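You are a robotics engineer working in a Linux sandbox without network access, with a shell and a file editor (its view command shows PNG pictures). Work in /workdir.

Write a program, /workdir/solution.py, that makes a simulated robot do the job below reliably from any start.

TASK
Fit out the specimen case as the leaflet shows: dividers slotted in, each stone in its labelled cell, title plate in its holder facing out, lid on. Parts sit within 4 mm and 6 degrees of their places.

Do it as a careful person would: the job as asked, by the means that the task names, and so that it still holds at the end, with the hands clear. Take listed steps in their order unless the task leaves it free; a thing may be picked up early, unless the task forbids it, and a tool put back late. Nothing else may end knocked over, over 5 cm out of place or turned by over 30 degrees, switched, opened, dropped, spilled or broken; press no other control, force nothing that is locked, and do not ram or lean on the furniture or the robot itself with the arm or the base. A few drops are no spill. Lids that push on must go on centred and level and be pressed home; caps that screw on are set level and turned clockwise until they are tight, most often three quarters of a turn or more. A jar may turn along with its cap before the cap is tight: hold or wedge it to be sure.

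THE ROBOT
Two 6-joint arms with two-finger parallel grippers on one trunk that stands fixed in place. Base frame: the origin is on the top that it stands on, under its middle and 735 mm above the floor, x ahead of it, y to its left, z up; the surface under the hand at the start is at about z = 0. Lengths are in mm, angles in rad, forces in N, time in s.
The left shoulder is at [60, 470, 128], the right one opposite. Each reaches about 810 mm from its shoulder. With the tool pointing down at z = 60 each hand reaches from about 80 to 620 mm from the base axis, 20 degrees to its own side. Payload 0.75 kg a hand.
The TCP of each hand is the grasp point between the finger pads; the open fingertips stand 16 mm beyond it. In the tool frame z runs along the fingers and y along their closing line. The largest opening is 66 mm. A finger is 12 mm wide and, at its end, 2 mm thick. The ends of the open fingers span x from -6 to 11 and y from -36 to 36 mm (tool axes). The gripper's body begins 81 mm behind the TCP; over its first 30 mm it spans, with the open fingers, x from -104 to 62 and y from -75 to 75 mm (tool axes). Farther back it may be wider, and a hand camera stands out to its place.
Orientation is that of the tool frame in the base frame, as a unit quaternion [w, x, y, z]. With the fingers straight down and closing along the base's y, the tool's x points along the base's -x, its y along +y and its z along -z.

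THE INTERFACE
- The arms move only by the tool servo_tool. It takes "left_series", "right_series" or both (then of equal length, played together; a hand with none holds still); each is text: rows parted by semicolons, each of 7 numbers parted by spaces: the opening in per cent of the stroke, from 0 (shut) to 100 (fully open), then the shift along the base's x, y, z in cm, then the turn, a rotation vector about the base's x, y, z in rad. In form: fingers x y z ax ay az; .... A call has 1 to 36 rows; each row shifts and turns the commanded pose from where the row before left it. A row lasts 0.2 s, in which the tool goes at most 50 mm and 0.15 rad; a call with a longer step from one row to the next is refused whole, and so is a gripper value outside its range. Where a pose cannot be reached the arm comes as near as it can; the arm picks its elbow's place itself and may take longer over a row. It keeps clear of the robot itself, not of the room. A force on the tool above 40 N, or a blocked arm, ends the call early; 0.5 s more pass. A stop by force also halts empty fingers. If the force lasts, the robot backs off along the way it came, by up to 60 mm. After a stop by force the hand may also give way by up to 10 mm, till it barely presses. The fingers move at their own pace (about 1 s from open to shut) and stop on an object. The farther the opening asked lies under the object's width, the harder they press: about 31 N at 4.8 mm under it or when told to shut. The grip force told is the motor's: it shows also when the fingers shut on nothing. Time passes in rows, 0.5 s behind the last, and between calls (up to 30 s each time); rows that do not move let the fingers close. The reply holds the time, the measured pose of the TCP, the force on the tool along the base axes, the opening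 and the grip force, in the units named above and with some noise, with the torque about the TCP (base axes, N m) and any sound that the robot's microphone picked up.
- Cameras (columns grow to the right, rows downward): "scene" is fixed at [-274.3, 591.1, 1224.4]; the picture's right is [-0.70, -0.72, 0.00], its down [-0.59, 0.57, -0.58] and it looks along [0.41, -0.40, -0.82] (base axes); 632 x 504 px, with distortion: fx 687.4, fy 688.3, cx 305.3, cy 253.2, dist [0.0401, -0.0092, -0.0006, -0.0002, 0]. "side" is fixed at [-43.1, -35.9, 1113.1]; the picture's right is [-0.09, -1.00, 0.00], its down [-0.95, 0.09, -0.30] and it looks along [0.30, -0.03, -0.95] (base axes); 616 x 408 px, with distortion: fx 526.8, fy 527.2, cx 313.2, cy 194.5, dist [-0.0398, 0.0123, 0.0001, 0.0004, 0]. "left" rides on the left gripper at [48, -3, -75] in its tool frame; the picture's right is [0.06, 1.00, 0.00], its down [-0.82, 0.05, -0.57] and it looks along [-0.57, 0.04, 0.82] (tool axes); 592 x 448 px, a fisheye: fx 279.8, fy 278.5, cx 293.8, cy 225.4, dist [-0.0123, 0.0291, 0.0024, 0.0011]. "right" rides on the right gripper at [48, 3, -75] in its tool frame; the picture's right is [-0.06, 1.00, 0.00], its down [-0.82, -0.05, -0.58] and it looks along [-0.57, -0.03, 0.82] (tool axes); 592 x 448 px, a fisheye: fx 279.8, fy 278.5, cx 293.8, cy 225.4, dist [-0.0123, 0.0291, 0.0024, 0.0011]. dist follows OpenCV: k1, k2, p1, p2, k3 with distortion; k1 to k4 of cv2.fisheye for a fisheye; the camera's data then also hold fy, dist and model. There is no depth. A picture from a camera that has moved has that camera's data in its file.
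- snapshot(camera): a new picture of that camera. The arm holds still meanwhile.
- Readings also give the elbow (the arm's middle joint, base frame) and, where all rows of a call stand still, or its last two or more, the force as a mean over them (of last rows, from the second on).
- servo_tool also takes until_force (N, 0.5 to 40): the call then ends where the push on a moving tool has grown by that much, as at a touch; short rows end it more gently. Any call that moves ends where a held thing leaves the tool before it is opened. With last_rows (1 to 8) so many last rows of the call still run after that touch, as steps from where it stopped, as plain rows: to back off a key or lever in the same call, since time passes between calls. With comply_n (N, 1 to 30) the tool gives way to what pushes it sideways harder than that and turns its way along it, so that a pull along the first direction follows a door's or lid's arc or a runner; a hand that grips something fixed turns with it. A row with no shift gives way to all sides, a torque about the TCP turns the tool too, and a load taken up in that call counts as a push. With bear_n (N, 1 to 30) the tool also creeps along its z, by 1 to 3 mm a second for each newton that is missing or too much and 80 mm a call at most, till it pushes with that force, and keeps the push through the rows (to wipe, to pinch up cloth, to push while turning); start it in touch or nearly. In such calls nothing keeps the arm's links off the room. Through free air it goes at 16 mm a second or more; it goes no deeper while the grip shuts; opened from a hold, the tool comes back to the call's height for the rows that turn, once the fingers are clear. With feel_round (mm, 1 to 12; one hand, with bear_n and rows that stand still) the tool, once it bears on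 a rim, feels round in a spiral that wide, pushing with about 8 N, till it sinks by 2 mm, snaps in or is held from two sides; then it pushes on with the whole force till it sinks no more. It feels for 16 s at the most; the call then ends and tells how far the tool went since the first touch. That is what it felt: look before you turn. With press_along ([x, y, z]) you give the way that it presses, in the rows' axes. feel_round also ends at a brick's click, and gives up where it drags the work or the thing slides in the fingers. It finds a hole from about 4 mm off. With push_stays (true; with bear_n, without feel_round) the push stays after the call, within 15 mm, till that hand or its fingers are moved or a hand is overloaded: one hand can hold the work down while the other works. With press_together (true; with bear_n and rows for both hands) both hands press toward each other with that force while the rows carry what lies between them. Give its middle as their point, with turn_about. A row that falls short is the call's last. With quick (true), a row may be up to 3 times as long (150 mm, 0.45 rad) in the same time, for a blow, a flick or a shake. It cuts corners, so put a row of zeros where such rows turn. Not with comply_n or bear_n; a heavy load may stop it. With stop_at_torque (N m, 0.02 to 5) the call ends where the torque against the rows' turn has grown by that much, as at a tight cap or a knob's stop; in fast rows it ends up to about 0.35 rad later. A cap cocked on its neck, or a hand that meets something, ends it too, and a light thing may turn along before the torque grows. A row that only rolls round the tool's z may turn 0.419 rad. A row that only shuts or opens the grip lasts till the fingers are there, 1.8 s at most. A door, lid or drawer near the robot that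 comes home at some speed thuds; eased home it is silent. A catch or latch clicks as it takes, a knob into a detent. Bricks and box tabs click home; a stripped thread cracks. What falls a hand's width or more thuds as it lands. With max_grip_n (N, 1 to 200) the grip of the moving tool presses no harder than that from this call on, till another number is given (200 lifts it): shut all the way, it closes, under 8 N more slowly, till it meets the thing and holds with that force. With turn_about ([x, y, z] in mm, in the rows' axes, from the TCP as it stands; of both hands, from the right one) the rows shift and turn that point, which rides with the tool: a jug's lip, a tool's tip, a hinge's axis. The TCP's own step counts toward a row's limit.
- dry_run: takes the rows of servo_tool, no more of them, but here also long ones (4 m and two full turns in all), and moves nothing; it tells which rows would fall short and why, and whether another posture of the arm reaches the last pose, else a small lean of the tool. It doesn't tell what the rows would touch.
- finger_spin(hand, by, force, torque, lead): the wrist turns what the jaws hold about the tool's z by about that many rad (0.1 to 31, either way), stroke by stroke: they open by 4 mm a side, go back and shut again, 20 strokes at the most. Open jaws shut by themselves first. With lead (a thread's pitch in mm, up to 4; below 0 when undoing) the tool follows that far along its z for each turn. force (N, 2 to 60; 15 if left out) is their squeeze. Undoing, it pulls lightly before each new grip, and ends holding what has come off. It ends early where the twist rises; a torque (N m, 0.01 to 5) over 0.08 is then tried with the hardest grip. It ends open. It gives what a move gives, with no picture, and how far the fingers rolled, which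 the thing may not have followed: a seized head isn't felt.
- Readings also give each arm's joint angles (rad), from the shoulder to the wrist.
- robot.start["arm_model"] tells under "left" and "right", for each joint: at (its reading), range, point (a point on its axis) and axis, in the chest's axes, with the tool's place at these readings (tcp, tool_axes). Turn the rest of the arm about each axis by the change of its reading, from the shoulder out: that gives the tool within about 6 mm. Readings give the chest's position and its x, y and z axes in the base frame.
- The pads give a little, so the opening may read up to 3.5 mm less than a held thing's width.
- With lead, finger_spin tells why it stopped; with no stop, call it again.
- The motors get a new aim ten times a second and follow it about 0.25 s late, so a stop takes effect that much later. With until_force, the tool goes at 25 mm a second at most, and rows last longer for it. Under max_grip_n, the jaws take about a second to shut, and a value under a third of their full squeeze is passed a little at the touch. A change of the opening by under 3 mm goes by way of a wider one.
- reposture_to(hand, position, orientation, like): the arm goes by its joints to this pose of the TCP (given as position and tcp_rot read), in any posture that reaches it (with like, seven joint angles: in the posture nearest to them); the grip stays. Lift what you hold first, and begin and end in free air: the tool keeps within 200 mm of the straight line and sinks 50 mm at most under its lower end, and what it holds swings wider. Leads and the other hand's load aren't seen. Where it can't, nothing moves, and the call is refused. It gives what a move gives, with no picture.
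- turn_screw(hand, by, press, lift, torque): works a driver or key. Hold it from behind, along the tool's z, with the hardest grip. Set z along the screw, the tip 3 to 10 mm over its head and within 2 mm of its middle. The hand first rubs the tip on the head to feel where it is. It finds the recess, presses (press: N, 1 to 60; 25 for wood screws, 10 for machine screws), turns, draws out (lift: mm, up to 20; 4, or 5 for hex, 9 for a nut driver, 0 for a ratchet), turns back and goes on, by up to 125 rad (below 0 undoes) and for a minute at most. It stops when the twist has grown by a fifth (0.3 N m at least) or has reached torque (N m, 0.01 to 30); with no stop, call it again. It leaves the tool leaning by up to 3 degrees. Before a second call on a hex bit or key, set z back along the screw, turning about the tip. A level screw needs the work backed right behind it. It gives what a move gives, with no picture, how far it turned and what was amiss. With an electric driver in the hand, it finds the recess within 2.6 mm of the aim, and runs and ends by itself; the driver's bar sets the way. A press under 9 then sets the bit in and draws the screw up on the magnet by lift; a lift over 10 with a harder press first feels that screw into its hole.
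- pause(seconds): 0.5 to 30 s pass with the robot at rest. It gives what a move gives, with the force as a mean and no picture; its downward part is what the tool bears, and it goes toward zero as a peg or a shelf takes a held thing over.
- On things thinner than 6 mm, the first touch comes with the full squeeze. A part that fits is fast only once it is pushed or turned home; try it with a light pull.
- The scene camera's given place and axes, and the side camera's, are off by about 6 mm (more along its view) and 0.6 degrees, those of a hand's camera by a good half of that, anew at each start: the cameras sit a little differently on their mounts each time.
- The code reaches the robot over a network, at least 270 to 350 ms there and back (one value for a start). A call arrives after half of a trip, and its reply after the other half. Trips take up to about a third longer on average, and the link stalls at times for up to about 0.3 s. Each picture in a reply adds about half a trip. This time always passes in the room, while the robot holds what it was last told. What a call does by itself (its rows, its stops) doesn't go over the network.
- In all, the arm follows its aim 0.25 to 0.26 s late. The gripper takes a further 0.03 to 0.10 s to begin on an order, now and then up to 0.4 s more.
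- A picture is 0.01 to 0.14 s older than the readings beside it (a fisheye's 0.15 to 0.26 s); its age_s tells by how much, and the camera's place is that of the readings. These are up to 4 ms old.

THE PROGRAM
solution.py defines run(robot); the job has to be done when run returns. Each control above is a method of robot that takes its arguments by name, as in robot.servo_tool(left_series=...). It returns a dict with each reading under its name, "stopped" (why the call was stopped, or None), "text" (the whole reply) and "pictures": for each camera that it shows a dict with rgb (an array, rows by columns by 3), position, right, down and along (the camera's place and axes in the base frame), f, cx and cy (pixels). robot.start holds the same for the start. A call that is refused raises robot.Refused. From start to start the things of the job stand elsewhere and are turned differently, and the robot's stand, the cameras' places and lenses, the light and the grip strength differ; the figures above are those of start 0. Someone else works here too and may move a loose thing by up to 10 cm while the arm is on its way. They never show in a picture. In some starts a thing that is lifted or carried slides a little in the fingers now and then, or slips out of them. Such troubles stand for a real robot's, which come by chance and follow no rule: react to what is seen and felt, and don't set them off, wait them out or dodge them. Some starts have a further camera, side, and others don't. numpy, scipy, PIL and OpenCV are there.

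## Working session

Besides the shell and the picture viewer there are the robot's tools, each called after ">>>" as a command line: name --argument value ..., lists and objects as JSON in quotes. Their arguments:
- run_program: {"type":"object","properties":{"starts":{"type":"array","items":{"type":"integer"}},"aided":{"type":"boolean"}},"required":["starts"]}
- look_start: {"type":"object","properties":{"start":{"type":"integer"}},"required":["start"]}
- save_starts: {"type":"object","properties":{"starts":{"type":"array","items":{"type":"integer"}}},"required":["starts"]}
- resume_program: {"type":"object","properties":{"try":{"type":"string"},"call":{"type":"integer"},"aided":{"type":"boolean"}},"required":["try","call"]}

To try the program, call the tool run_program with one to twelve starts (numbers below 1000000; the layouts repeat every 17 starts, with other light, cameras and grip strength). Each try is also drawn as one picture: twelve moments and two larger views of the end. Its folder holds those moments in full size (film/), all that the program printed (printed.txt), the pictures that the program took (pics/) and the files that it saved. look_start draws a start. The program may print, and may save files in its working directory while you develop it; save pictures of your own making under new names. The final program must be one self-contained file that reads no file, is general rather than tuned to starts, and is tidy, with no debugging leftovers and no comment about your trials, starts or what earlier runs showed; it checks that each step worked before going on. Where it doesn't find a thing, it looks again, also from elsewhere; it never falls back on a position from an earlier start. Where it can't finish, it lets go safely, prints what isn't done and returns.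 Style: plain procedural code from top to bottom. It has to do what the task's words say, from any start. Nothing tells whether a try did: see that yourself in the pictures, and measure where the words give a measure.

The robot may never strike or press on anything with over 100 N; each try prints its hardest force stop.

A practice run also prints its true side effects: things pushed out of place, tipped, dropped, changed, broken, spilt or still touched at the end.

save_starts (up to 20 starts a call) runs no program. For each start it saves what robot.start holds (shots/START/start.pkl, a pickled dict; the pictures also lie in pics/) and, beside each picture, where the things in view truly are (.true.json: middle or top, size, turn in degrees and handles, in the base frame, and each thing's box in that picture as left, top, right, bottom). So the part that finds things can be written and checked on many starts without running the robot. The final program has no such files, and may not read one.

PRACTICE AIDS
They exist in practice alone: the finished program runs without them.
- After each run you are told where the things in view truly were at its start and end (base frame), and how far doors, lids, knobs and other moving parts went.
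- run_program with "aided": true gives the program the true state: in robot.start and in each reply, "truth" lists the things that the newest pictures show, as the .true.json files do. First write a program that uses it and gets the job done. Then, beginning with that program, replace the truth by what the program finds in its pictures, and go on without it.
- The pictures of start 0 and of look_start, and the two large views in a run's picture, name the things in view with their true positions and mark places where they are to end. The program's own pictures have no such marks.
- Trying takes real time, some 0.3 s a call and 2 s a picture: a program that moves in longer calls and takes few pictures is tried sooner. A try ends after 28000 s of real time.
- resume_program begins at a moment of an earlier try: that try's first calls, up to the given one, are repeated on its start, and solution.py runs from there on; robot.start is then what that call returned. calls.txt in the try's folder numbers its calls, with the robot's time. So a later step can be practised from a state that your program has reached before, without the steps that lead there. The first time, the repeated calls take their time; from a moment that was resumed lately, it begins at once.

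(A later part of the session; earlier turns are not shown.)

>>> run_program --starts '[110,111,112,113,114,115,116,117,118,119]'

```text
start 110: the program ran to its end; ended at 1156 s after 453 calls; force stops 0; side effects: none; picture: runs/017_start110/film.png
truly, at the start (base frame, mm): specimen case middle [397.0, -50.0, 35.0], turned -90.0 degrees; short divider middle [520.0, -350.0, 22.0], turned -90.0 degrees; short divider middle [480.0, -350.0, 22.0], turned -90.0 degrees; short divider middle [440.0, -350.0, 22.0], turned -90.0 degrees; long divider middle [250.0, 245.0, 22.0], turned -90.0 degrees; long divider middle [305.0, 245.0, 22.0], turned -90.0 degrees; amethyst cluster middle [137.0, -112.0, 14.0], turned -102.0 degrees; pyrite cube middle [446.0, -228.0, 22.0], turned -86.0 degrees; malachite pebble middle [100.0, -282.0, 11.0], turned -83.0 degrees; quartz crystal middle [207.0, -271.0, 10.0], turned -95.0 degrees; jasper pebble middle [231.0, -547.0, 12.0], turned -37.0 degrees; fossil ammonite middle [161.0, -187.0, 8.0], turned -60.0 degrees; sodalite stone middle [378.0, -310.0, 22.0], turned -168.0 degrees; sulphur lump middle [248.0, -11.0, 22.0], turned -172.0 degrees; obsidian stone middle [399.0, -378.0, 20.0], turned 32.0 degrees; rose quartz middle [676.0, -310.0, 13.0], turned 4.0 degrees
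truly, at the end (base frame, mm): specimen case middle [397.0, -50.0, 35.0], turned -90.0 degrees; short divider middle [400.0, -111.0, 32.0], turned 0.0 degrees; short divider middle [400.0, 12.0, 32.0], turned 0.0 degrees; short divider middle [400.0, -50.0, 32.0], turned 0.0 degrees; long divider middle [431.0, -50.0, 32.0], turned 90.0 degrees; long divider middle [369.0, -50.0, 32.0], turned 90.0 degrees; amethyst cluster middle [466.0, 41.0, 33.0], turned -65.0 degrees; pyrite cube middle [454.0, -17.0, 32.0], turned -177.0 degrees; malachite pebble middle [460.0, -81.0, 30.0], turned -1.0 degrees; quartz crystal middle [463.0, -147.0, 29.0], turned -89.0 degrees; jasper pebble middle [399.0, 42.0, 31.0], turned -86.0 degrees; fossil ammonite middle [398.0, -20.0, 27.0], turned -148.0 degrees; sodalite stone middle [398.0, -82.0, 32.0], turned 161.0 degrees; sulphur lump middle [400.0, -142.0, 32.0], turned 103.0 degrees; obsidian stone middle [335.0, 42.0, 30.0], turned -64.0 degrees; rose quartz middle [334.0, -19.0, 32.0], turned -25.0 degrees
[104] first long divider: the first long divider does not go into its slots
[118] first long divider: the first long divider does not go into its slots
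[269] quartz crystal: the fingers did not close on the quartz crystal
[453] The case is fitted out and closed.

start 111: the program ran to its end; ended at 1343 s after 504 calls; force stops 0; side effects: none; picture: runs/017_start111/film.png
truly, at the start (base frame, mm): specimen case middle [397.0, 50.0, 35.0], turned -90.0 degrees; short divider middle [520.0, -250.0, 22.0], turned -90.0 degrees; short divider middle [480.0, -250.0, 22.0], turned -90.0 degrees; short divider middle [440.0, -250.0, 22.0], turned -90.0 degrees; long divider middle [250.0, 345.0, 22.0], turned -90.0 degrees; long divider middle [305.0, 345.0, 22.0], turned -90.0 degrees; amethyst cluster middle [206.0, -29.0, 18.0], turned -178.0 degrees; pyrite cube middle [341.0, -118.0, 22.0], turned -36.0 degrees; malachite pebble middle [211.0, -287.0, 17.0], turned -22.0 degrees; quartz crystal middle [285.0, -205.0, 19.0], turned -136.0 degrees; jasper pebble middle [393.0, -451.0, 12.0], turned 157.0 degrees; fossil ammonite middle [171.0, -365.0, 8.0], turned 159.0 degrees; sodalite stone middle [161.0, 23.0, 13.0], turned -43.0 degrees; sulphur lump middle [172.0, 131.0, 13.0], turned 34.0 degrees; obsidian stone middle [94.0, -147.0, 11.0], turned -166.0 degrees; rose quartz middle [640.0, -268.0, 13.0], turned 137.0 degrees
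truly, at the end (base frame, mm): specimen case middle [397.0, 50.0, 35.0], turned -90.0 degrees; short divider middle [400.0, -12.0, 32.0], turned 0.0 degrees; short divider middle [400.0, 112.0, 32.0], turned 0.0 degrees; short divider middle [400.0, 50.0, 32.0], turned 180.0 degrees; long divider middle [432.0, 50.0, 32.0], turned 90.0 degrees; long divider middle [370.0, 50.0, 32.0], turned -90.0 degrees; amethyst cluster middle [462.0, 147.0, 33.0], turned -81.0 degrees; pyrite cube middle [459.0, 81.0, 32.0], turned 91.0 degrees; malachite pebble middle [460.0, 20.0, 30.0], turned 44.0 degrees; quartz crystal middle [462.0, -50.0, 29.0], turned -90.0 degrees; jasper pebble middle [399.0, 143.0, 31.0], turned -93.0 degrees; fossil ammonite middle [398.0, 81.0, 27.0], turned 46.0 degrees; sodalite stone middle [398.0, 20.0, 32.0], turned -14.0 degrees; sulphur lump middle [398.0, -43.0, 32.0], turned -90.0 degrees; obsidian stone middle [337.0, 142.0, 30.0], turned -1.0 degrees; rose quartz middle [337.0, 79.0, 32.0], turned -81.0 degrees
[102] first long divider: the first long divider does not go into its slots
[133] second long divider: the second long divider does not go into its slots
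[271] malachite: the malachite has slipped out of the fingers
[490] lid: the lid does not go in between the walls
[504] The case is fitted out and closed.

start 112: the program ran to its end; ended at 1191 s after 455 calls; force stops 0; side effects: none; picture: runs/017_start112/film.png
truly, at the start (base frame, mm): specimen case middle [397.0, 50.0, 35.0], turned -90.0 degrees; short divider middle [520.0, -250.0, 22.0], turned -90.0 degrees; short divider middle [480.0, -250.0, 22.0], turned -90.0 degrees; short divider middle [440.0, -250.0, 22.0], turned -90.0 degrees; long divider middle [250.0, 345.0, 22.0], turned -90.0 degrees; long divider middle [305.0, 345.0, 22.0], turned -90.0 degrees; amethyst cluster middle [119.0, -278.0, 14.0], turned -149.0 degrees; pyrite cube middle [184.0, -339.0, 13.0], turned 156.0 degrees; malachite pebble middle [189.0, 63.0, 11.0], turned -145.0 degrees; quartz crystal middle [144.0, -100.0, 10.0], turned 161.0 degrees; jasper pebble middle [258.0, -450.0, 12.0], turned 49.0 degrees; fossil ammonite middle [151.0, -38.0, 8.0], turned 72.0 degrees; sodalite stone middle [378.0, -210.0, 22.0], turned -168.0 degrees; sulphur lump middle [367.0, -141.0, 22.0], turned -101.0 degrees; obsidian stone middle [249.0, -231.0, 20.0], turned 173.0 degrees; rose quartz middle [353.0, -468.0, 13.0], turned -109.0 degrees
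truly, at the end (base frame, mm): specimen case middle [397.0, 50.0, 35.0], turned -90.0 degrees; short divider middle [400.0, 50.0, 32.0], turned 180.0 degrees; short divider middle [400.0, 112.0, 32.0], turned 0.0 degrees; short divider middle [400.0, -12.0, 32.0], turned 0.0 degrees; long divider middle [431.0, 50.0, 32.0], turned 90.0 degrees; long divider middle [369.0, 50.0, 32.0], turned -90.0 degrees; amethyst cluster middle [460.0, 146.0, 33.0], turned -81.0 degrees; pyrite cube middle [459.0, 81.0, 32.0], turned 22.0 degrees; malachite pebble middle [462.0, 20.0, 30.0], turned -177.0 degrees; quartz crystal middle [460.0, -37.0, 29.0], turned 92.0 degrees; jasper pebble middle [399.0, 143.0, 31.0], turned 87.0 degrees; fossil ammonite middle [397.0, 82.0, 27.0], turned 121.0 degrees; sodalite stone middle [398.0, 20.0, 32.0], turned 71.0 degrees; sulphur lump middle [399.0, -42.0, 32.0], turned -81.0 degrees; obsidian stone middle [336.0, 143.0, 30.0], turned -172.0 degrees; rose quartz middle [337.0, 80.0, 32.0], turned -66.0 degrees
[455] The case is fitted out and closed.

start 113: the program ran to its end; ended at 1210 s after 454 calls; force stops 0; side effects: none; picture: runs/017_start113/film.png
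truly, at the start (base frame, mm): specimen case middle [397.0, 50.0, 35.0], turned -90.0 degrees; short divider middle [520.0, -250.0, 22.0], turned -90.0 degrees; short divider middle [480.0, -250.0, 22.0], turned -90.0 degrees; short divider middle [440.0, -250.0, 22.0], turned -90.0 degrees; long divider middle [250.0, 345.0, 22.0], turned -90.0 degrees; long divider middle [305.0, 345.0, 22.0], turned -90.0 degrees; amethyst cluster middle [64.0, -229.0, 14.0], turned -177.0 degrees; pyrite cube middle [143.0, -13.0, 13.0], turned 34.0 degrees; malachite pebble middle [244.0, 74.0, 20.0], turned -149.0 degrees; quartz crystal middle [626.0, -202.0, 10.0], turned 90.0 degrees; jasper pebble middle [618.0, -276.0, 12.0], turned 142.0 degrees; fossil ammonite middle [383.0, -150.0, 17.0], turned -160.0 degrees; sodalite stone middle [378.0, -210.0, 22.0], turned -168.0 degrees; sulphur lump middle [112.0, -99.0, 13.0], turned -12.0 degrees; obsidian stone middle [147.0, -359.0, 11.0], turned -15.0 degrees; rose quartz middle [306.0, -437.0, 13.0], turned -110.0 degrees
truly, at the end (base frame, mm): specimen case middle [396.0, 49.0, 35.0], turned -90.0 degrees; short divider middle [400.0, -12.0, 32.0], turned 0.0 degrees; short divider middle [400.0, 112.0, 32.0], turned 0.0 degrees; short divider middle [400.0, 50.0, 32.0], turned -180.0 degrees; long divider middle [431.0, 50.0, 32.0], turned 90.0 degrees; long divider middle [369.0, 49.0, 32.0], turned -90.0 degrees; amethyst cluster middle [462.0, 141.0, 33.0], turned -87.0 degrees; pyrite cube middle [460.0, 80.0, 32.0], turned 0.0 degrees; malachite pebble middle [460.0, 17.0, 30.0], turned 180.0 degrees; quartz crystal middle [460.0, -40.0, 29.0], turned 87.0 degrees; jasper pebble middle [398.0, 140.0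, 31.0], turned -92.0 degrees; fossil ammonite middle [399.0, 82.0, 27.0], turned -166.0 degrees; sodalite stone middle [396.0, 16.0, 32.0], turned 70.0 degrees; sulphur lump middle [398.0, -42.0, 32.0], turned -82.0 degrees; obsidian stone middle [335.0, 143.0, 30.0], turned 5.0 degrees; rose quartz middle [337.0, 81.0, 32.0], turned 111.0 degrees
[454] The case is fitted out and closed.

start 114: the program ran to its end; ended at 1840 s after 732 calls; force stops 0; side effects: none; picture: runs/017_start114/film.png
truly, at the start (base frame, mm): specimen case middle [397.0, 50.0, 35.0], turned -90.0 degrees; short divider middle [520.0, -250.0, 22.0], turned -90.0 degrees; short divider middle [480.0, -250.0, 22.0], turned -90.0 degrees; short divider middle [440.0, -250.0, 22.0], turned -90.0 degrees; long divider middle [250.0, 345.0, 22.0], turned -90.0 degrees; long divider middle [305.0, 345.0, 22.0], turned -90.0 degrees; amethyst cluster middle [181.0, -442.0, 14.0], turned -93.0 degrees; pyrite cube middle [140.0, -372.0, 13.0], turned -6.0 degrees; malachite pebble middle [583.0, -319.0, 11.0], turned -85.0 degrees; quartz crystal middle [167.0, 100.0, 10.0], turned 50.0 degrees; jasper pebble middle [204.0, -361.0, 16.0], turned 21.0 degrees; fossil ammonite middle [171.0, -201.0, 8.0], turned -56.0 degrees; sodalite stone middle [378.0, -210.0, 22.0], turned -168.0 degrees; sulphur lump middle [263.0, -353.0, 22.0], turned 58.0 degrees; obsidian stone middle [359.0, -408.0, 11.0], turned -85.0 degrees; rose quartz middle [95.0, -175.0, 13.0], turned -122.0 degrees
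truly, at the end (base frame, mm): specimen case middle [397.0, 50.0, 35.0], turned -90.0 degrees; short divider middle [400.0, -12.0, 32.0], turned 0.0 degrees; short divider middle [400.0, 50.0, 32.0], turned -180.0 degrees; short divider middle [400.0, 112.0, 32.0], turned 0.0 degrees; long divider middle [431.0, 50.0, 32.0], turned 90.0 degrees; long divider middle [369.0, 50.0, 32.0], turned -90.0 degrees; amethyst cluster middle [147.0, -458.0, 14.0], turned -125.0 degrees; pyrite cube middle [460.0, 78.0, 32.0], turned 128.0 degrees; malachite pebble middle [461.0, 20.0, 30.0], turned -154.0 degrees; quartz crystal middle [464.0, -40.0, 29.0], turned 89.0 degrees; jasper pebble middle [399.0, 145.0, 31.0], turned -97.0 degrees; fossil ammonite middle [400.0, 78.0, 27.0], turned 11.0 degrees; sodalite stone middle [395.0, 19.0, 32.0], turned 70.0 degrees; sulphur lump middle [398.0, -44.0, 32.0], turned 106.0 degrees; obsidian stone middle [337.0, 144.0, 30.0], turned 6.0 degrees; rose quartz middle [337.0, 84.0, 32.0], turned -13.0 degrees
[249] amethyst: the amethyst has slipped out of the fingers
[263] amethyst: the fingers did not close on the amethyst
[377] amethyst: the amethyst is nowhere to be seen
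[688] amethyst: the amethyst is nowhere to be seen
[732] Not in place: amethyst

start 115: the program ran to its end; ended at 1308 s after 503 calls; force stops 0; side effects: none; picture: runs/017_start115/film.png
truly, at the start (base frame, mm): specimen case middle [397.0, 50.0, 35.0], turned -90.0 degrees; short divider middle [520.0, -250.0, 22.0], turned -90.0 degrees; short divider middle [480.0, -250.0, 22.0], turned -90.0 degrees; short divider middle [440.0, -250.0, 22.0], turned -90.0 degrees; long divider middle [250.0, 345.0, 22.0], turned -90.0 degrees; long divider middle [305.0, 345.0, 22.0], turned -90.0 degrees; amethyst cluster middle [382.0, -363.0, 23.0], turned -159.0 degrees; pyrite cube middle [324.0, -123.0, 22.0], turned -128.0 degrees; malachite pebble middle [261.0, -172.0, 20.0], turned 5.0 degrees; quartz crystal middle [181.0, 183.0, 10.0], turned 84.0 degrees; jasper pebble middle [173.0, -359.0, 12.0], turned 116.0 degrees; fossil ammonite middle [281.0, -340.0, 17.0], turned 44.0 degrees; sodalite stone middle [181.0, -250.0, 13.0], turned 82.0 degrees; sulphur lump middle [324.0, -203.0, 22.0], turned 56.0 degrees; obsidian stone middle [566.0, -262.0, 11.0], turned 64.0 degrees; rose quartz middle [421.0, -468.0, 13.0], turned 69.0 degrees
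truly, at the end (base frame, mm): specimen case middle [394.0, 48.0, 35.0], turned -89.0 degrees; short divider middle [399.0, -14.0, 32.0], turned 1.0 degrees; short divider middle [396.0, 110.0, 32.0], turned 1.0 degrees; short divider middle [398.0, 48.0, 32.0], turned -179.0 degrees; long divider middle [429.0, 49.0, 32.0], turned 91.0 degrees; long divider middle [366.0, 48.0, 32.0], turned -89.0 degrees; amethyst cluster middle [456.0, 142.0, 33.0], turned -82.0 degrees; pyrite cube middle [456.0, 80.0, 32.0], turned 178.0 degrees; malachite pebble middle [460.0, 19.0, 30.0], turned 49.0 degrees; quartz crystal middle [459.0, -38.0, 29.0], turned 90.0 degrees; jasper pebble middle [393.0, 142.0, 31.0], turned -51.0 degrees; fossil ammonite middle [395.0, 78.0, 27.0], turned 149.0 degrees; sodalite stone middle [399.0, 17.0, 32.0], turned 164.0 degrees; sulphur lump middle [399.0, -45.0, 32.0], turned 100.0 degrees; obsidian stone middle [333.0, 140.0, 30.0], turned -170.0 degrees; rose quartz middle [333.0, 79.0, 32.0], turned -71.0 degrees
[101] first long divider: the first long divider does not go into its slots
[503] The case is fitted out and closed.

start 116: the program ran to its end; ended at 1266 s after 487 calls; force stops 0; side effects: none; picture: runs/017_start116/film.png
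truly, at the start (base frame, mm): specimen case middle [397.0, 50.0, 35.0], turned -90.0 degrees; short divider middle [520.0, -250.0, 22.0], turned -90.0 degrees; short divider middle [480.0, -250.0, 22.0], turned -90.0 degrees; short divider middle [440.0, -250.0, 22.0], turned -90.0 degrees; long divider middle [250.0, 345.0, 22.0], turned -90.0 degrees; long divider middle [305.0, 345.0, 22.0], turned -90.0 degrees; amethyst cluster middle [373.0, -442.0, 14.0], turned 40.0 degrees; pyrite cube middle [400.0, -281.0, 22.0], turned 72.0 degrees; malachite pebble middle [141.0, -31.0, 11.0], turned -4.0 degrees; quartz crystal middle [160.0, -204.0, 10.0], turned 146.0 degrees; jasper pebble middle [317.0, -200.0, 21.0], turned 139.0 degrees; fossil ammonite middle [386.0, -207.0, 17.0], turned 129.0 degrees; sodalite stone middle [158.0, -310.0, 13.0], turned 11.0 degrees; sulphur lump middle [282.0, -137.0, 22.0], turned 103.0 degrees; obsidian stone middle [150.0, -131.0, 11.0], turned -114.0 degrees; rose quartz middle [288.0, -449.0, 13.0], turned -115.0 degrees
truly, at the end (base frame, mm): specimen case middle [396.0, 50.0, 35.0], turned -90.0 degrees; short divider middle [400.0, -12.0, 32.0], turned 0.0 degrees; short divider middle [400.0, 112.0, 32.0], turned 0.0 degrees; short divider middle [400.0, 50.0, 32.0], turned 0.0 degrees; long divider middle [369.0, 50.0, 32.0], turned -90.0 degrees; long divider middle [431.0, 50.0, 32.0], turned 90.0 degrees; amethyst cluster middle [460.0, 138.0, 33.0], turned 98.0 degrees; pyrite cube middle [460.0, 81.0, 32.0], turned 67.0 degrees; malachite pebble middle [460.0, 18.0, 30.0], turned 178.0 degrees; quartz crystal middle [462.0, -47.0, 29.0], turned -90.0 degrees; jasper pebble middle [398.0, 143.0, 31.0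], turned -96.0 degrees; fossil ammonite middle [397.0, 81.0, 27.0], turned 158.0 degrees; sodalite stone middle [398.0, 19.0, 32.0], turned -105.0 degrees; sulphur lump middle [399.0, -44.0, 32.0], turned 100.0 degrees; obsidian stone middle [333.0, 145.0, 30.0], turned 165.0 degrees; rose quartz middle [336.0, 80.0, 32.0], turned 104.0 degrees
[254] malachite: the fingers did not close on the malachite
[487] The case is fitted out and closed.

start 117: the program ran to its end; ended at 1239 s after 471 calls; force stops 0; side effects: none; picture: runs/017_start117/film.png
truly, at the start (base frame, mm): specimen case middle [397.0, -50.0, 35.0], turned -90.0 degrees; short divider middle [520.0, -350.0, 22.0], turned -90.0 degrees; short divider middle [480.0, -350.0, 22.0], turned -90.0 degrees; short divider middle [440.0, -350.0, 22.0], turned -90.0 degrees; long divider middle [250.0, 245.0, 22.0], turned -90.0 degrees; long divider middle [305.0, 245.0, 22.0], turned -90.0 degrees; amethyst cluster middle [414.0, -545.0, 14.0], turned 73.0 degrees; pyrite cube middle [231.0, -241.0, 22.0], turned 14.0 degrees; malachite pebble middle [236.0, -38.0, 20.0], turned 0.0 degrees; quartz crystal middle [110.0, -288.0, 10.0], turned 174.0 degrees; jasper pebble middle [396.0, -457.0, 21.0], turned -34.0 degrees; fossil ammonite middle [123.0, 18.0, 8.0], turned -120.0 degrees; sodalite stone middle [378.0, -310.0, 22.0], turned -168.0 degrees; sulphur lump middle [570.0, -320.0, 13.0], turned 145.0 degrees; obsidian stone middle [299.0, -308.0, 20.0], turned 156.0 degrees; rose quartz middle [515.0, -477.0, 22.0], turned -75.0 degrees
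truly, at the end (base frame, mm): specimen case middle [397.0, -50.0, 35.0], turned -90.0 degrees; short divider middle [400.0, -112.0, 32.0], turned 0.0 degrees; short divider middle [400.0, 12.0, 32.0], turned 0.0 degrees; short divider middle [400.0, -50.0, 32.0], turned 0.0 degrees; long divider middle [431.0, -50.0, 32.0], turned 90.0 degrees; long divider middle [369.0, -50.0, 32.0], turned -90.0 degrees; amethyst cluster middle [461.0, 47.0, 33.0], turned 53.0 degrees; pyrite cube middle [456.0, -17.0, 32.0], turned 105.0 degrees; malachite pebble middle [461.0, -80.0, 30.0], turned 0.0 degrees; quartz crystal middle [461.0, -137.0, 29.0], turned 90.0 degrees; jasper pebble middle [395.0, 43.0, 31.0], turned 42.0 degrees; fossil ammonite middle [397.0, -18.0, 27.0], turned -122.0 degrees; sodalite stone middle [398.0, -82.0, 32.0], turned 162.0 degrees; sulphur lump middle [399.0, -145.0, 32.0], turned 159.0 degrees; obsidian stone middle [336.0, 41.0, 30.0], turned 119.0 degrees; rose quartz middle [338.0, -21.0, 32.0], turned 10.0 degrees
[104] first long divider: the first long divider does not go into its slots
[138] second long divider: the second long divider does not go into its slots
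[150] second long divider: the second long divider does not go into its slots
[164] second long divider: the second long divider does not go into its slots
[471] The case is fitted out and closed.

start 118: the program ran to its end; ended at 1207 s after 466 calls; force stops 0; side effects: none; picture: runs/017_start118/film.png
truly, at the start (base frame, mm): specimen case middle [397.0, 50.0, 35.0], turned -90.0 degrees; short divider middle [520.0, -250.0, 22.0], turned -90.0 degrees; short divider middle [480.0, -250.0, 22.0], turned -90.0 degrees; short divider middle [440.0, -250.0, 22.0], turned -90.0 degrees; long divider middle [250.0, 345.0, 22.0], turned -90.0 degrees; long divider middle [305.0, 345.0, 22.0], turned -90.0 degrees; amethyst cluster middle [243.0, -308.0, 23.0], turned 163.0 degrees; pyrite cube middle [146.0, -355.0, 13.0], turned -160.0 degrees; malachite pebble middle [160.0, -260.0, 11.0], turned -145.0 degrees; quartz crystal middle [109.0, -33.0, 10.0], turned -121.0 degrees; jasper pebble middle [314.0, -397.0, 18.0], turned -117.0 degrees; fossil ammonite middle [253.0, 54.0, 17.0], turned -114.0 degrees; sodalite stone middle [378.0, -210.0, 22.0], turned -168.0 degrees; sulphur lump middle [208.0, -425.0, 13.0], turned -178.0 degrees; obsidian stone middle [119.0, -134.0, 11.0], turned 114.0 degrees; rose quartz middle [589.0, -273.0, 13.0], turned -8.0 degrees
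truly, at the end (base frame, mm): specimen case middle [393.0, 47.0, 35.0], turned -88.0 degrees; short divider middle [399.0, -15.0, 32.0], turned 2.0 degrees; short divider middle [395.0, 109.0, 32.0], turned 2.0 degrees; short divider middle [397.0, 47.0, 32.0], turned -178.0 degrees; long divider middle [428.0, 48.0, 32.0], turned 92.0 degrees; long divider middle [366.0, 46.0, 32.0], turned -88.0 degrees; amethyst cluster middle [455.0, 140.0, 33.0], turned -83.0 degrees; pyrite cube middle [456.0, 79.0, 32.0], turned 85.0 degrees; malachite pebble middle [457.0, 16.0, 30.0], turned 26.0 degrees; quartz crystal middle [458.0, -44.0, 29.0], turned 91.0 degrees; jasper pebble middle [393.0, 144.0, 31.0], turned -84.0 degrees; fossil ammonite middle [394.0, 78.0, 27.0], turned -82.0 degrees; sodalite stone middle [395.0, 18.0, 32.0], turned -18.0 degrees; sulphur lump middle [397.0, -50.0, 32.0], turned 21.0 degrees; obsidian stone middle [334.0, 137.0, 30.0], turned -146.0 degrees; rose quartz middle [332.0, 72.0, 32.0], turned 86.0 degrees
[331] sulphur: the fingers did not close on the sulphur
[466] The case is fitted out and closed.

start 119: the program ran to its end; ended at 1238 s after 483 calls; force stops 0; side effects: none; picture: runs/017_start119/film.png
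truly, at the start (base frame, mm): specimen case middle [397.0, 0.0, 35.0], turned -90.0 degrees; short divider middle [520.0, -300.0, 22.0], turned -90.0 degrees; short divider middle [480.0, -300.0, 22.0], turned -90.0 degrees; short divider middle [440.0, -300.0, 22.0], turned -90.0 degrees; long divider middle [250.0, 295.0, 22.0], turned -90.0 degrees; long divider middle [305.0, 295.0, 22.0], turned -90.0 degrees; amethyst cluster middle [227.0, -268.0, 23.0], turned -27.0 degrees; pyrite cube middle [429.0, -516.0, 13.0], turned -108.0 degrees; malachite pebble middle [393.0, -181.0, 20.0], turned 89.0 degrees; quartz crystal middle [171.0, -3.0, 10.0], turned -170.0 degrees; jasper pebble middle [296.0, -396.0, 21.0], turned -148.0 degrees; fossil ammonite middle [242.0, -517.0, 8.0], turned -178.0 degrees; sodalite stone middle [378.0, -260.0, 22.0], turned -168.0 degrees; sulphur lump middle [235.0, 1.0, 22.0], turned -3.0 degrees; obsidian stone middle [130.0, -205.0, 11.0], turned -28.0 degrees; rose quartz middle [115.0, -344.0, 13.0], turned 49.0 degrees
truly, at the end (base frame, mm): specimen case middle [397.0, 0.0, 35.0], turned -90.0 degrees; short divider middle [400.0, -62.0, 32.0], turned 0.0 degrees; short divider middle [401.0, 0.0, 32.0], turned 0.0 degrees; short divider middle [401.0, 62.0, 32.0], turned 0.0 degrees; long divider middle [432.0, 0.0, 32.0], turned 90.0 degrees; long divider middle [370.0, 0.0, 32.0], turned -90.0 degrees; amethyst cluster middle [458.0, 92.0, 33.0], turned 91.0 degrees; pyrite cube middle [458.0, 30.0, 31.0], turned -107.0 degrees; malachite pebble middle [462.0, -32.0, 30.0], turned 178.0 degrees; quartz crystal middle [460.0, -90.0, 29.0], turned 90.0 degrees; jasper pebble middle [399.0, 92.0, 31.0], turned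 90.0 degrees; fossil ammonite middle [399.0, 31.0, 27.0], turned 127.0 degrees; sodalite stone middle [401.0, -32.0, 32.0], turned 158.0 degrees; sulphur lump middle [398.0, -93.0, 32.0], turned -21.0 degrees; obsidian stone middle [336.0, 95.0, 30.0], turned -85.0 degrees; rose quartz middle [337.0, 32.0, 32.0], turned -100.0 degrees
[106] first long divider: the first long divider does not go into its slots
[120] first long divider: the first long divider does not go into its slots
[254] pyrite: the pyrite has slipped out of the fingers
[483] The case is fitted out and closed.
```

```bash
cd /workdir/runs; awk '$1>=225 && $1<=380' 017_start114/diag.txt | cut -c1-200
```

```text
 226   at grasp [-0.4  0.7  0.7  0.1  0.2  0.1]
 227   grip right third short divider 4.4 3.1
 230   confirm case 0.81 [-0.6 -0.  -0.2 -0.2  0.1 -0.1]
 232   aligned 0.65 [ 0.1 -0.4  0.  -0.1  0.1  0.1]
 232   held by right seen by ['right', 'left'] 0.63 [ 1.6  0.1  0.1 -0.2 -0.  -0.2]
 236   at 44 [-0.3  0.8 45.5  0.1 -0.2  0.2]
 237   at 20 [-0.9 -0.3 17.  -0.5  0.2 -0.1]
 238   aligned 0.75 [ 0.1 -0.6 -0.2  0.2  0.2  0.1]
 238   held by right seen by ['left'] 0.87 [ 0.2  0.   0.9 -0.   0.1  0. ]
 238   ends [18.3 17.5]
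 239   at -2 [-0.2  0.1  0.3  0.2 -0.2  0.1]
 240   aligned 0.65 [ 0.2 -0.8 -0.2  0.1  0.2  0.2]
 240   held by right seen by ['left'] 0.68 [-0.  -0.  -0.5 -0.   0.1  0. ]
 240   ends [-0.4  0. ]
 243   aligned 0.66 [-0.2 -0.5 -0.3  0.2  0.1  0.1]
 243   seat quality 0.75
 243   seat True 0.9 1.2 [-0.  -0.5 -0.7 -1.4  0.1  0. ]
 243 == [243] third short divider  (cpu 52)
 243   options [(14.0, 'right', 54, True), (14.6, 'right', 49, True)]
 245   confirm amethyst 1.3
 245   options [(13.8, 'right', 54, True), (14.8, 'right', 46, True)]
 247   at grasp [ 1.2  0.1  0.8 -0.1  0.1 -0. ]
 248   grip right amethyst 35.0 32.1
 249   [249] stopped: stopped in row 3 (right hand): the held thing left the tool; the commanded pose is now the measured one
 249 amethyst: the amethyst has slipped out of the fingers
 258   amethyst 1.9 next 8.0/0.0 [ 175. -447.   14.]
 258   options [(20.8, 'right', 50, True), (22.1, 'right', 46, True)]
 260   confirm amethyst 1.9
 260   options [(20.8, 'right', 50, True), (21.6, 'right', 47, True)]
 261   at grasp [ 1.1 -0.1  1.  -0.1  0.1 -0.2]
 262   grip right amethyst 35.0 0.0
 263 amethyst: the fingers did not close on the amethyst
 328   in case amethyst 0.0
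 328   in case amethyst 0.0
 328   in case amethyst 0.0
 328   in case amethyst 0.0
 328   in case amethyst 0.0
 328   in case amethyst 0.0
 328   in case amethyst 0.0
 328   in case amethyst 0.0
 328   in case amethyst 0.0
 328   in case amethyst 0.0
 328   in case amethyst 0.0
 328   in case amethyst 0.0
 377   in case amethyst 0.0
 377   in case amethyst 0.0
 377   in case amethyst 0.0
 377   in case amethyst 0.0
 377   in case amethyst 0.0
 377   in case amethyst 0.0
 377   in case amethyst 0.0
 377   in case amethyst 0.0
 377   in case amethyst 0.0
 377   in case amethyst 0.0
 377   in case amethyst 0.0
 377   in case amethyst 0.0
 377   in case amethyst 0.0
 377 amethyst: the amethyst is nowhere to be seen
 377 == [377] amethyst  (cpu 64)
 377   options [(15.1, 'right', 46, False), (15.2, 'right', 46, True), (14.8, 'right', 41, False), (15.7, 'right', 41, True)]
 379   confirm pyrite 5.4
 379   options [(14.4, 'right', 47, False), (14.4, 'right', 47, True), (14.6, 'right', 43, False), (15.0, 'right', 43, True), (20.3, 'right', 36, False)]
```

```bash
cd /workdir/runs; for s in 110 117 119; do echo == $s; awk '$1>=88 && $1<=180' 017_start$s/diag.txt | grep -E "held by|at |ends|does not|==|grip|seat " | cut -c1-170; done
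```

```text
== 110
  88 == [88] explored  (cpu 36)
  91   at grasp [-1.   0.5  0.4  0.  -0.1  0.1]
  92   grip left first long divider 4.3 3.2
  98   held by left seen by ['left', 'right'] 0.66 [-0.9  0.6  1.2 -0.1 -0.  -0. ]
 102   at 44 [ 0.2  1.1 45.  -0.1  0.3 -0.1]
 103   at 20 [ 0.9 -0.3 24.7 -0.1 -0.2 -0. ]
 104   held by left seen by ['right'] 0.73 [ 0.8 -0.   0.7 -0.   4.9  0. ]
 104   ends [36.6 14.2]
 104 first long divider: the first long divider does not go into its slots
 110   held by left seen by ['left', 'right'] 0.75 [-0.4 -0.7 -1.2  0.9 -0.6  0.4]
 114   at 44 [ 0.4 -1.1 46.1 -0.2 -0.2  0.2]
 115   at 20 [-0.6  0.9 14.1 -0.   0.4  0.1]
 116   held by left seen by ['right'] 0.77 [-0.6 -0.   0.4 -0.  -0.2 -0. ]
 116   ends [14.3 14.8]
 117   at -2 [ 0.2 -1.1  7.5  0.   0.1  0.1]
 118   held by left seen by ['right'] 0.73 [ 0.2 -0.  -0.3 -0.   1.1  0. ]
 118   ends [9.6 4.9]
 118 first long divider: the first long divider does not go into its slots
 124   held by left seen by ['left', 'right'] 0.79 [ 0.4 -0.1 -0.1  0.1  0.1 -0. ]
 128   at 44 [-0.6 -0.3 45.5 -0.3  0.   0.1]
 129   at 20 [ 0.3 -0.7 19.5  0.  -0.1  0.1]
 130   held by left seen by ['right'] 0.74 [ 0.4  0.   0.3 -0.   0.8  0. ]
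 130   ends [21.5 18. ]
 131   at -2 [-0.2 -0.2 -0.3 -0.2 -0.  -0. ]
 132   held by left seen by ['right'] 0.78 [ 0.3 -0.   0.4 -0.  -0.3  0. ]
 132   ends [-0.1  0.2]
 135   seat quality 0.78
 135   seat True 1.6 2.2 [ 1.1 -0.7 -0.8  0.1 -1.4  0.2]
 135 == [135] first long divider  (cpu 39)
 139   at grasp [ 0.5 -1.1 -0.4  0.   0.2 -0. ]
 140   grip left second long divider 4.2 3.2
 147   held by left seen by ['left', 'right'] 0.76 [-1.1  0.1  1.1 -0.3  0.3  0. ]
 151   at 44 [-0.3 -0.8 43.8 -0.   0.1 -0.1]
 152   at 20 [-0.3  0.8 16.1  0.5  0.1  0.1]
 153   held by left seen by ['right'] 0.75 [-0.3  0.   0.5 -0.   0.4 -0. ]
 153   ends [16.3 16.8]
 154   at -2 [ 0.2 -0.4  0.3 -0.2 -0.  -0.1]
 155   held by left seen by ['right'] 0.76 [ 0.6  0.  -0.1 -0.  -0.1  0. ]
 155   ends [ 0.4 -0. ]
 158   seat quality 0.78
 158   seat True 1.6 2.1 [ 1.3 -0.2 -0.9  0.  -1.5  0.1]
 158 == [158] second long divider  (cpu 41)
 162   at grasp [-0.8  0.1 -0.2 -0.2  0.1  0.1]
 163   grip right first short divider 4.5 3.2
 169   held by right seen by ['right', 'left'] 0.77 [ 0.7 -0.5  0.6 -0.2  0.1 -0.1]
 172   at 44 [ 0.3 -0.1 43.7  0.  -0.  -0. ]
 173   at 20 [ 0.1 -0.4 19.4 -0.   0.  -0.2]
 174   held by right seen by ['left'] 0.76 [-0.2 -0.   0.1 -0.  -0.3  0. ]
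 174   ends [19.1 19.9]
 175   at -2 [ 0.5 -0.2 -0.2  0.  -0.1  0. ]
 176   held by right seen by ['left'] 0.78 [-0.1 -0.  -0.4 -0.   0.1  0. ]
 176   ends [-0.6 -0.6]
 179   seat quality 0.77
 179   seat True 0.7 1.0 [ 0.3 -0.3 -0.6 -0.9 -0.   0.1]
 179 == [179] first short divider  (cpu 42)
== 117
  88 == [88] explored  (cpu 36)
  91   at grasp [ 0.6 -0.1  0.  -0.1 -0.1  0.3]
  92   grip left first long divider 5.2 3.4
  98   held by left seen by ['left', 'right'] 0.76 [-0.4 -0.2  0.6 -0.4 -0.1 -0.1]
 102   at 44 [-0.1 -0.2 44.4 -0.1  0.1 -0.1]
 103   at 20 [ 0.7  0.  21.2 -0.  -0.1  0.1]
 104   held by left seen by ['right'] 0.76 [-0.  -0.   0.2 -0.   4.6  0. ]
 104   ends [31.7 11.3]
 104 first long divider: the first long divider does not go into its slots
 110   held by left seen by ['left', 'right'] 0.7 [ 0.1  0.4 -0.9  0.  -0.   0.2]
 114   at 44 [ 0.1 -0.9 42.  -0.2  0.   0.1]
 115   at 20 [-0.5  0.5 24.9  0.2 -0.2 -0.1]
 116   held by left seen by ['right'] 0.8 [ 0.4  0.   1.  -0.   0.3 -0. ]
 116   ends [26.2 25.7]
 117   at -2 [ 0.1 -0.4  0.5 -0.3 -0.1  0. ]
 118   held by left seen by ['right'] 0.75 [ 0.5 -0.  -0.2 -0.  -0.3  0. ]
 118   ends [0.3 0.2]
 121   seat quality 0.76
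 121   seat True 1.4 2.0 [ 1.1 -0.4 -0.8  0.  -1.5  0.1]
 121 == [121] first long divider  (cpu 38)
 125   at grasp [-0.2 -0.5  0.5  0.2  0.1 -0.2]
 126   grip left second long divider 5.0 3.4
 133   held by left seen by ['left', 'right'] 0.76 [ 0.1 -0.1 -0.4 -0.2  0.2 -0. ]
 134   at 44 [-0.1  0.7 44.2  0.1  0.1  0.2]
 135   at 20 [ 0.3 -0.5 22.7 -0.1 -0.1 -0.2]
 136   held by left seen by ['right'] 0.75 [ 0.3 -0.   0.6 -0.   0.4 -0. ]
 136   ends [24.4 22.3]
 137   at -2 [ 0.4 -0.2  2.1 -0.2 -0.1 -0.1]
 138   held by left seen by ['right'] 0.72 [ 0.2  0.  -0.6  0.   0.8 -0. ]
 138   ends [ 3.5 -0.6]
 138 second long divider: the second long divider does not go into its slots
 144   held by left seen by ['left', 'right'] 0.77 [-0.2  0.2  0.4 -0.1  0.   0.1]
 148   at 44 [ 0.4 -0.6 45.2  0.  -0.1 -0.2]
 149   at 20 [ 0.2 -0.2 18.4 -0.1  0.   0.1]
 150   held by left seen by ['right'] 0.77 [-0.4  0.   0.4 -0.   8.5  0. ]
 150   ends [37.6 -0.2]
 150 second long divider: the second long divider does not go into its slots
 156   held by left seen by ['left', 'right'] 0.74 [ 0.5 -0.2 -0.2 -0.1  0.1 -0.2]
 160   at 44 [ 0.6 -0.4 44.6 -0.2 -0.2 -0.1]
 161   at 20 [-0.1 -0.3 15.1  0.3  0.1 -0. ]
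 162   held by left seen by ['right'] 0.81 [ 0.1 -0.  -0.1 -0.   1.9  0. ]
 162   ends [18.5 11.5]
 163   at -2 [ 0.2 -0.1  3.4 -0.4 -0.2 -0.1]
 164   held by left seen by ['right'] 0.75 [-0.  -0.   0.3 -0.   0.1  0. ]
 164   ends [4.8 2.6]
 164 second long divider: the second long divider does not go into its slots
 177   at grasp [ 1.  -0.1  3.3  0.1 -0.1 -0. ]
 178   grip right second long divider 4.1 3.4
== 119
  90 == [90] explored  (cpu 37)
  93   at grasp [ 1.3  0.7 -0.4  0.2  0.1  0.3]
  94   grip left first long divider 5.6 3.5
 100   held by left seen by ['left', 'right'] 0.8 [-1.9  0.2  1.5 -0.3  0.2 -0. ]
 104   at 44 [-0.6 -0.1 44.6  0.1  0.1 -0.2]
 105   at 20 [ 3.2 -0.8 32.4 -0.9 -0.7 -0. ]
 106   held by left seen by ['right'] 0.83 [-0.8  0.   0.1  0.  -2.3 -0. ]
 106   ends [29.4 35.7]
 106 first long divider: the first long divider does not go into its slots
 112   held by left seen by ['left', 'right'] 0.81 [ 1.4 -0.4 -0.  -0.2  1.2 -0.1]
 116   at 44 [ 0.7 -0.9 44.8 -0.1 -0.3  0.2]
 117   at 20 [ 0.5  0.2 18.6 -0.1 -0.   0.1]
 118   held by left seen by ['right'] 0.83 [-0.1  0.  -0.   0.   3.2  0. ]
 118   ends [26.  11.3]
 119   at -2 [ 0.6 -0.4  2.8 -0.5 -0.2  0.1]
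 120   held by left seen by ['right'] 0.75 [ 0.4 -0.   0.  -0.   1.1  0. ]
 120   ends [ 6.1 -0.6]
 120 first long divider: the first long divider does not go into its slots
 126   held by left seen by ['left', 'right'] 0.81 [-0.2 -0.  -0.1 -0.1  0.1  0.1]
 130   at 44 [-0.7 -1.  43.4 -0.   0.   0.1]
 131   at 20 [-0.2  0.8 23.4 -0.2 -0.   0. ]
 132   held by left seen by ['right'] 0.84 [-0.5  0.   0.7 -0.   0.8  0. ]
 132   ends [26.1 22. ]
 133   at -2 [-0.1  0.5  0.9 -0.1 -0.   0.2]
 134   held by left seen by ['right'] 0.84 [-0.2 -0.  -0.2 -0.  -0.1  0. ]
 134   ends [0.8 0.6]
 137   seat quality 0.87
 137   seat True 0.3 0.8 [ 0.1  0.3 -0.   0.1 -1.   0.2]
 137 == [137] first long divider  (cpu 40)
 140   at grasp [ 0.2  0.2  0.7 -0.1 -0.   0.2]
 141   grip left second long divider 4.8 3.2
 147   held by left seen by ['left', 'right'] 0.79 [ 0.8 -0.5  1.2  0.3 -0.1 -0.2]
 148   at 44 [-0.3 -0.8 43.6 -0.1 -0.2 -0.2]
 149   at 20 [-0.2 -0.1 20.7 -0.2  0.  -0.2]
 150   held by left seen by ['right'] 0.77 [ 0.2 -0.   0.6  0.  -0.9  0. ]
 150   ends [18.8 23.7]
 151   at -2 [-0.  -0.2  0.1 -0.1 -0.1  0. ]
 152   held by left seen by ['right'] 0.86 [0.  0.  0.1 0.  0.1 0. ]
 152   ends [0.2 0.4]
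 155   seat quality 0.88
 155   seat True 0.4 0.9 [ 0.4 -0.1 -0.1  0.  -1.1  0.1]
 155 == [155] second long divider  (cpu 41)
 158   at grasp [ 0.2  0.7 -0.4  0.1  0.  -0.2]
 159   grip right first short divider 4.6 3.2
 165   held by right seen by ['right', 'left'] 0.8 [ 0.3  0.   0.1 -0.  -0.2  0.1]
 169   at 44 [-0.2  0.  44.9  0.   0.1  0. ]
 170   at 20 [ 0.  -0.8 20.1  0.2 -0.  -0.3]
 171   held by right seen by ['left'] 0.83 [-0.5 -0.  -0.4  0.  -0.2  0. ]
 171   ends [19.4 19.9]
 172   at -2 [ 0.4  0.1 -0.1 -0.1 -0.2 -0.2]
 173   held by right seen by ['left'] 0.79 [-0.1  0.  -0.2  0.  -0.5 -0. ]
 173   ends [-0.8  0.2]
 176   seat quality 0.82
 176   seat True 0.6 0.8 [ 0.3  0.  -0.5 -0.8 -0.1  0. ]
 176 == [176] first short divider  (cpu 42)
```

```bash
cd /workdir/dev; cat v.py; python v.py 17 114 245,251,253,255,260,265,267,269 
```

```text
"""v.py run start call[,call..] [crop k]: show pictures"""
from rl import *
import sys
L=load(rundir(int(sys.argv[1]),sys.argv[2]));ims=[]
a=sys.argv[3]
calls=[s['call'] for s,_ in L['shots'] if int(a.split('-')[0])<=s['call']<=int(a.split('-')[1])] if '-' in a else map(int,a.split(','))
k=float(sys.argv[4]) if len(sys.argv)>4 else 1
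for c in calls:
    i=shot_at(L,c);restore(L['shots'][i][1]);s=getshot(L,i)
    im=draw(s,[],1,.7)
    if k>1: 
        h,w=int(448/k),int(592/k);x0=294-w//2;y0=max(0,190-h//2);im=cv2.resize(im[y0:y0+h,x0:x0+w],(592,448),interpolation=cv2.INTER_CUBIC)
    if k<1: im=cv2.resize(im,None,fx=k,fy=k,interpolation=cv2.INTER_AREA)
    ims.append(cv2.putText(im,'%d %s'%(c,s['hand']),(5,20),0,.6,(255,0,255),2))
u.save('a',u.grid(ims,min(len(ims),int(3/min(k,1)) if len(ims)!=4 else 2)))Traceback (most recent call last):
  File "/workdir/dev/v.py", line 9, in <module>
    i=shot_at(L,c);restore(L['shots'][i][1]);s=getshot(L,i)
  File "/workdir/dev/rl.py", line 15, in shot_at
    def shot_at(L,call): return [i for i,(s,_) in enumerate(L['shots']) if s['call']==call][0]
                                ~~~~~~~~~~~~~~~~~~~~~~~~~~~~~~~~~~~~~~~~~~~~~~~~~~~~~~~~~~~^^^
IndexError: list index out of range
```

View /workdir/runs/017_start114/film.png

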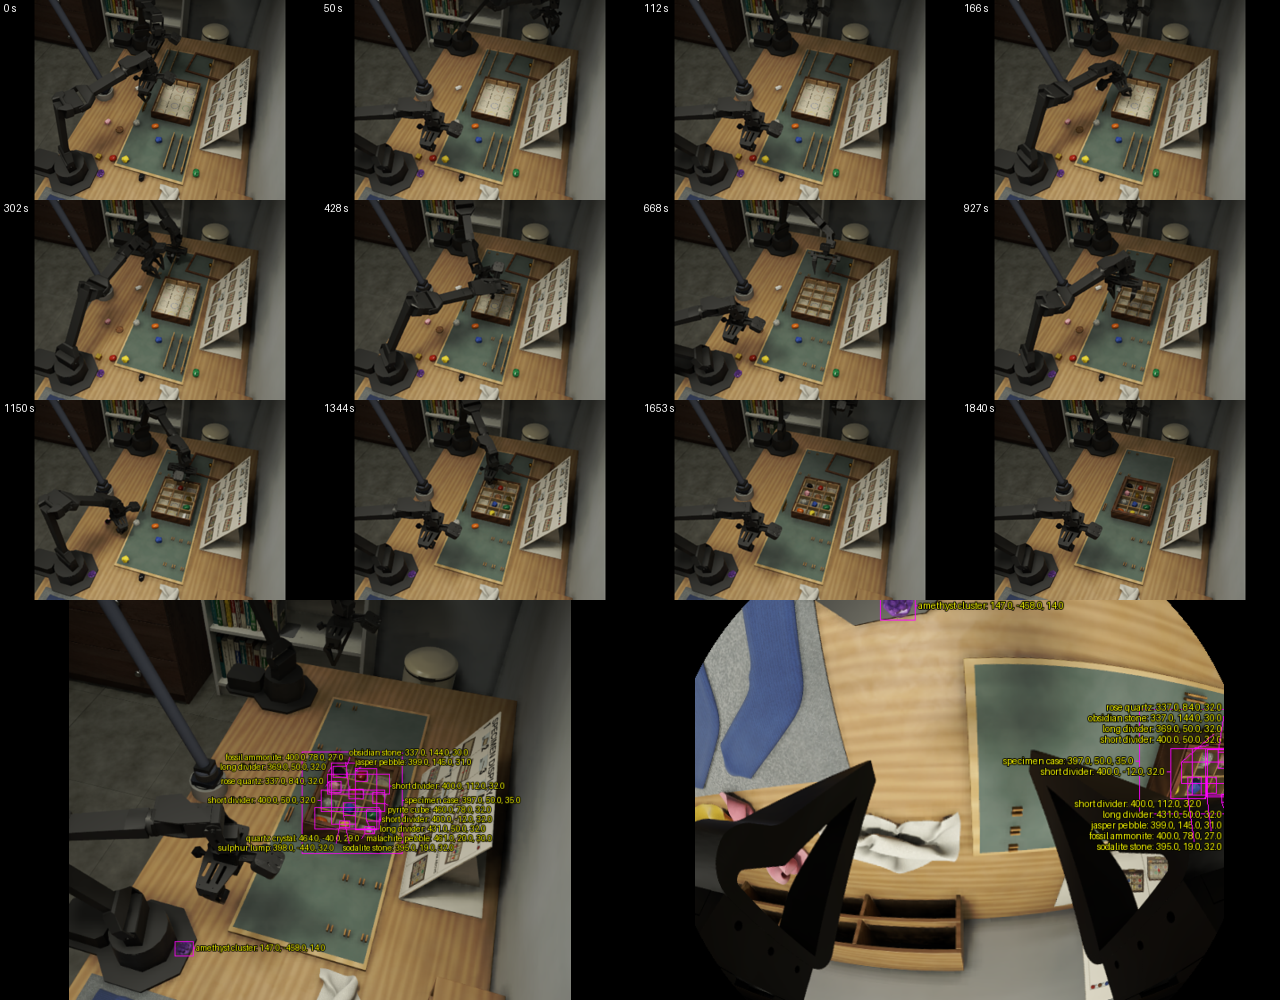

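```bash
cd /workdir/dev; python v.py 17 114 245-272; cat q1.py; python q1.py 17 114 244-264
```

```text
from rl import *
import sys
L=load(rundir(int(sys.argv[1]),sys.argv[2]));a,b=map(int,sys.argv[3].split('-'))
i=[k for k,(s,_) in enumerate(L['shots']) if s['call']<=a][-1];restore(L['shots'][i][1])
for c in range(a,b+1):
    n,k,r=L['calls'][c-1]
    if n=='snapshot': print(c,'snap',k);continue
    take_readings(r);h='left' if 'left_series' in k else 'right'
    print(c,h,len(k[h+'_series'].split(';')),'T',vec(tool_pose(h)@POINTING_DOWN).round(1),'q',arms[h]['joints'],'w',r[h+'_gripper_width'],'F',r[h+'_wrist_force'],r['stopped'] or '')
244 right 33 T [ 213.9 -432.1   91.6   -3.2   24.1   14.7] q [ 0.24 -0.24  2.37  0.    1.46  0.02] w 54.2 F [-3.7, -1.1, 1.3] 
245 snap {'camera': 'right'}
246 right 7 T [ 216.1 -434.7   88.7   -4.8   36.    14.8] q [ 0.24 -0.07  2.29 -0.01  1.58  0.01] w 54.2 F [-2.2, -1.7, -1.7] 
247 right 11 T [ 195.3 -439.1   17.9   -4.8   36.    14.5] q [ 0.24  0.07  2.44 -0.    1.28  0.02] w 54.2 F [-0.6, 1.2, 0.2] 
248 right 4 T [ 194.8 -439.4   18.9   -4.8   36.1   14.5] q [ 0.24  0.07  2.44 -0.    1.28  0.02] w 32.1 F [-0.3, 1.6, 3.1] 
249 right 11 T [ 201.1 -437.5   27.2   -4.7   35.5   14.4] q [ 0.24  0.05  2.42 -0.    1.32  0.02] w 0.0 F [1.9, 0.3, 4.4] stopped in row 3 (right hand): the held thing left the tool; the commanded pose is now the measured one
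250 right 11 T [ 215.1 -434.3   86.2   -4.9   36.3   14.2] q [ 0.24 -0.06  2.29 -0.    1.57  0.02] w 0.0 F [4.2, 0.5, -2.8] 
251 right 11 T [ 185.8 -383.7  217.4    0.1    2.     0.3] q [ 0.57 -0.68  2.19  0.03  1.68  0.6 ] w 65.9 F [-1.6, -2.6, -2.1] 
252 snap {'camera': 'right'}
253 right 9 T [ 187.6 -502.8  217.    -0.1    2.     0.2] q [-0.24 -0.74  2.22  0.    1.72 -0.21] w 65.9 F [-1.6, 2.5, -0.8] 
254 snap {'camera': 'right'}
255 right 9 T [ 116.8 -443.9  218.     0.1    1.6   -0.3] q [ 0.38 -1.01  2.31  0.02  1.89  0.42] w 65.9 F [0.4, -2.8, 0.1] 
256 snap {'camera': 'right'}
257 right 9 T [ 246.6 -445.6  217.5   -0.3    2.     0.1] q [ 0.13 -0.54  2.11  0.01  1.64  0.16] w 65.9 F [1.0, -0.9, -2.0] 
258 snap {'camera': 'right'}
259 right 11 T [ 213.7 -437.6   88.6   -4.6   36.1   14.6] q [ 0.22 -0.07  2.3  -0.01  1.58  0.  ] w 50.0 F [2.2, 0.1, -1.6] 
260 snap {'camera': 'right'}
261 right 11 T [ 187.  -443.7   18.1   -4.7   36.    14.2] q [ 0.23  0.05  2.48 -0.01  1.27  0.01] w 50.0 F [-2.4, -1.1, 1.6] 
262 right 4 T [ 189.5 -442.8   18.7   -4.7   35.3   14.4] q [ 0.23  0.05  2.47 -0.01  1.27  0.02] w 0.0 F [2.2, 1.1, 1.0] 
263 right 4 T [ 189.3 -442.8   18.7   -4.6   35.4   14.2] q [ 0.23  0.05  2.47 -0.01  1.27  0.02] w 50.2 F [0.2, 0.8, 1.2] 
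264 right 11 T [ 216.  -436.7   87.9   -4.7   35.4   14.2] q [ 0.23 -0.07  2.29 -0.01  1.57  0.01] w 50.2 F [0.0, 1.1, -1.6] 
```

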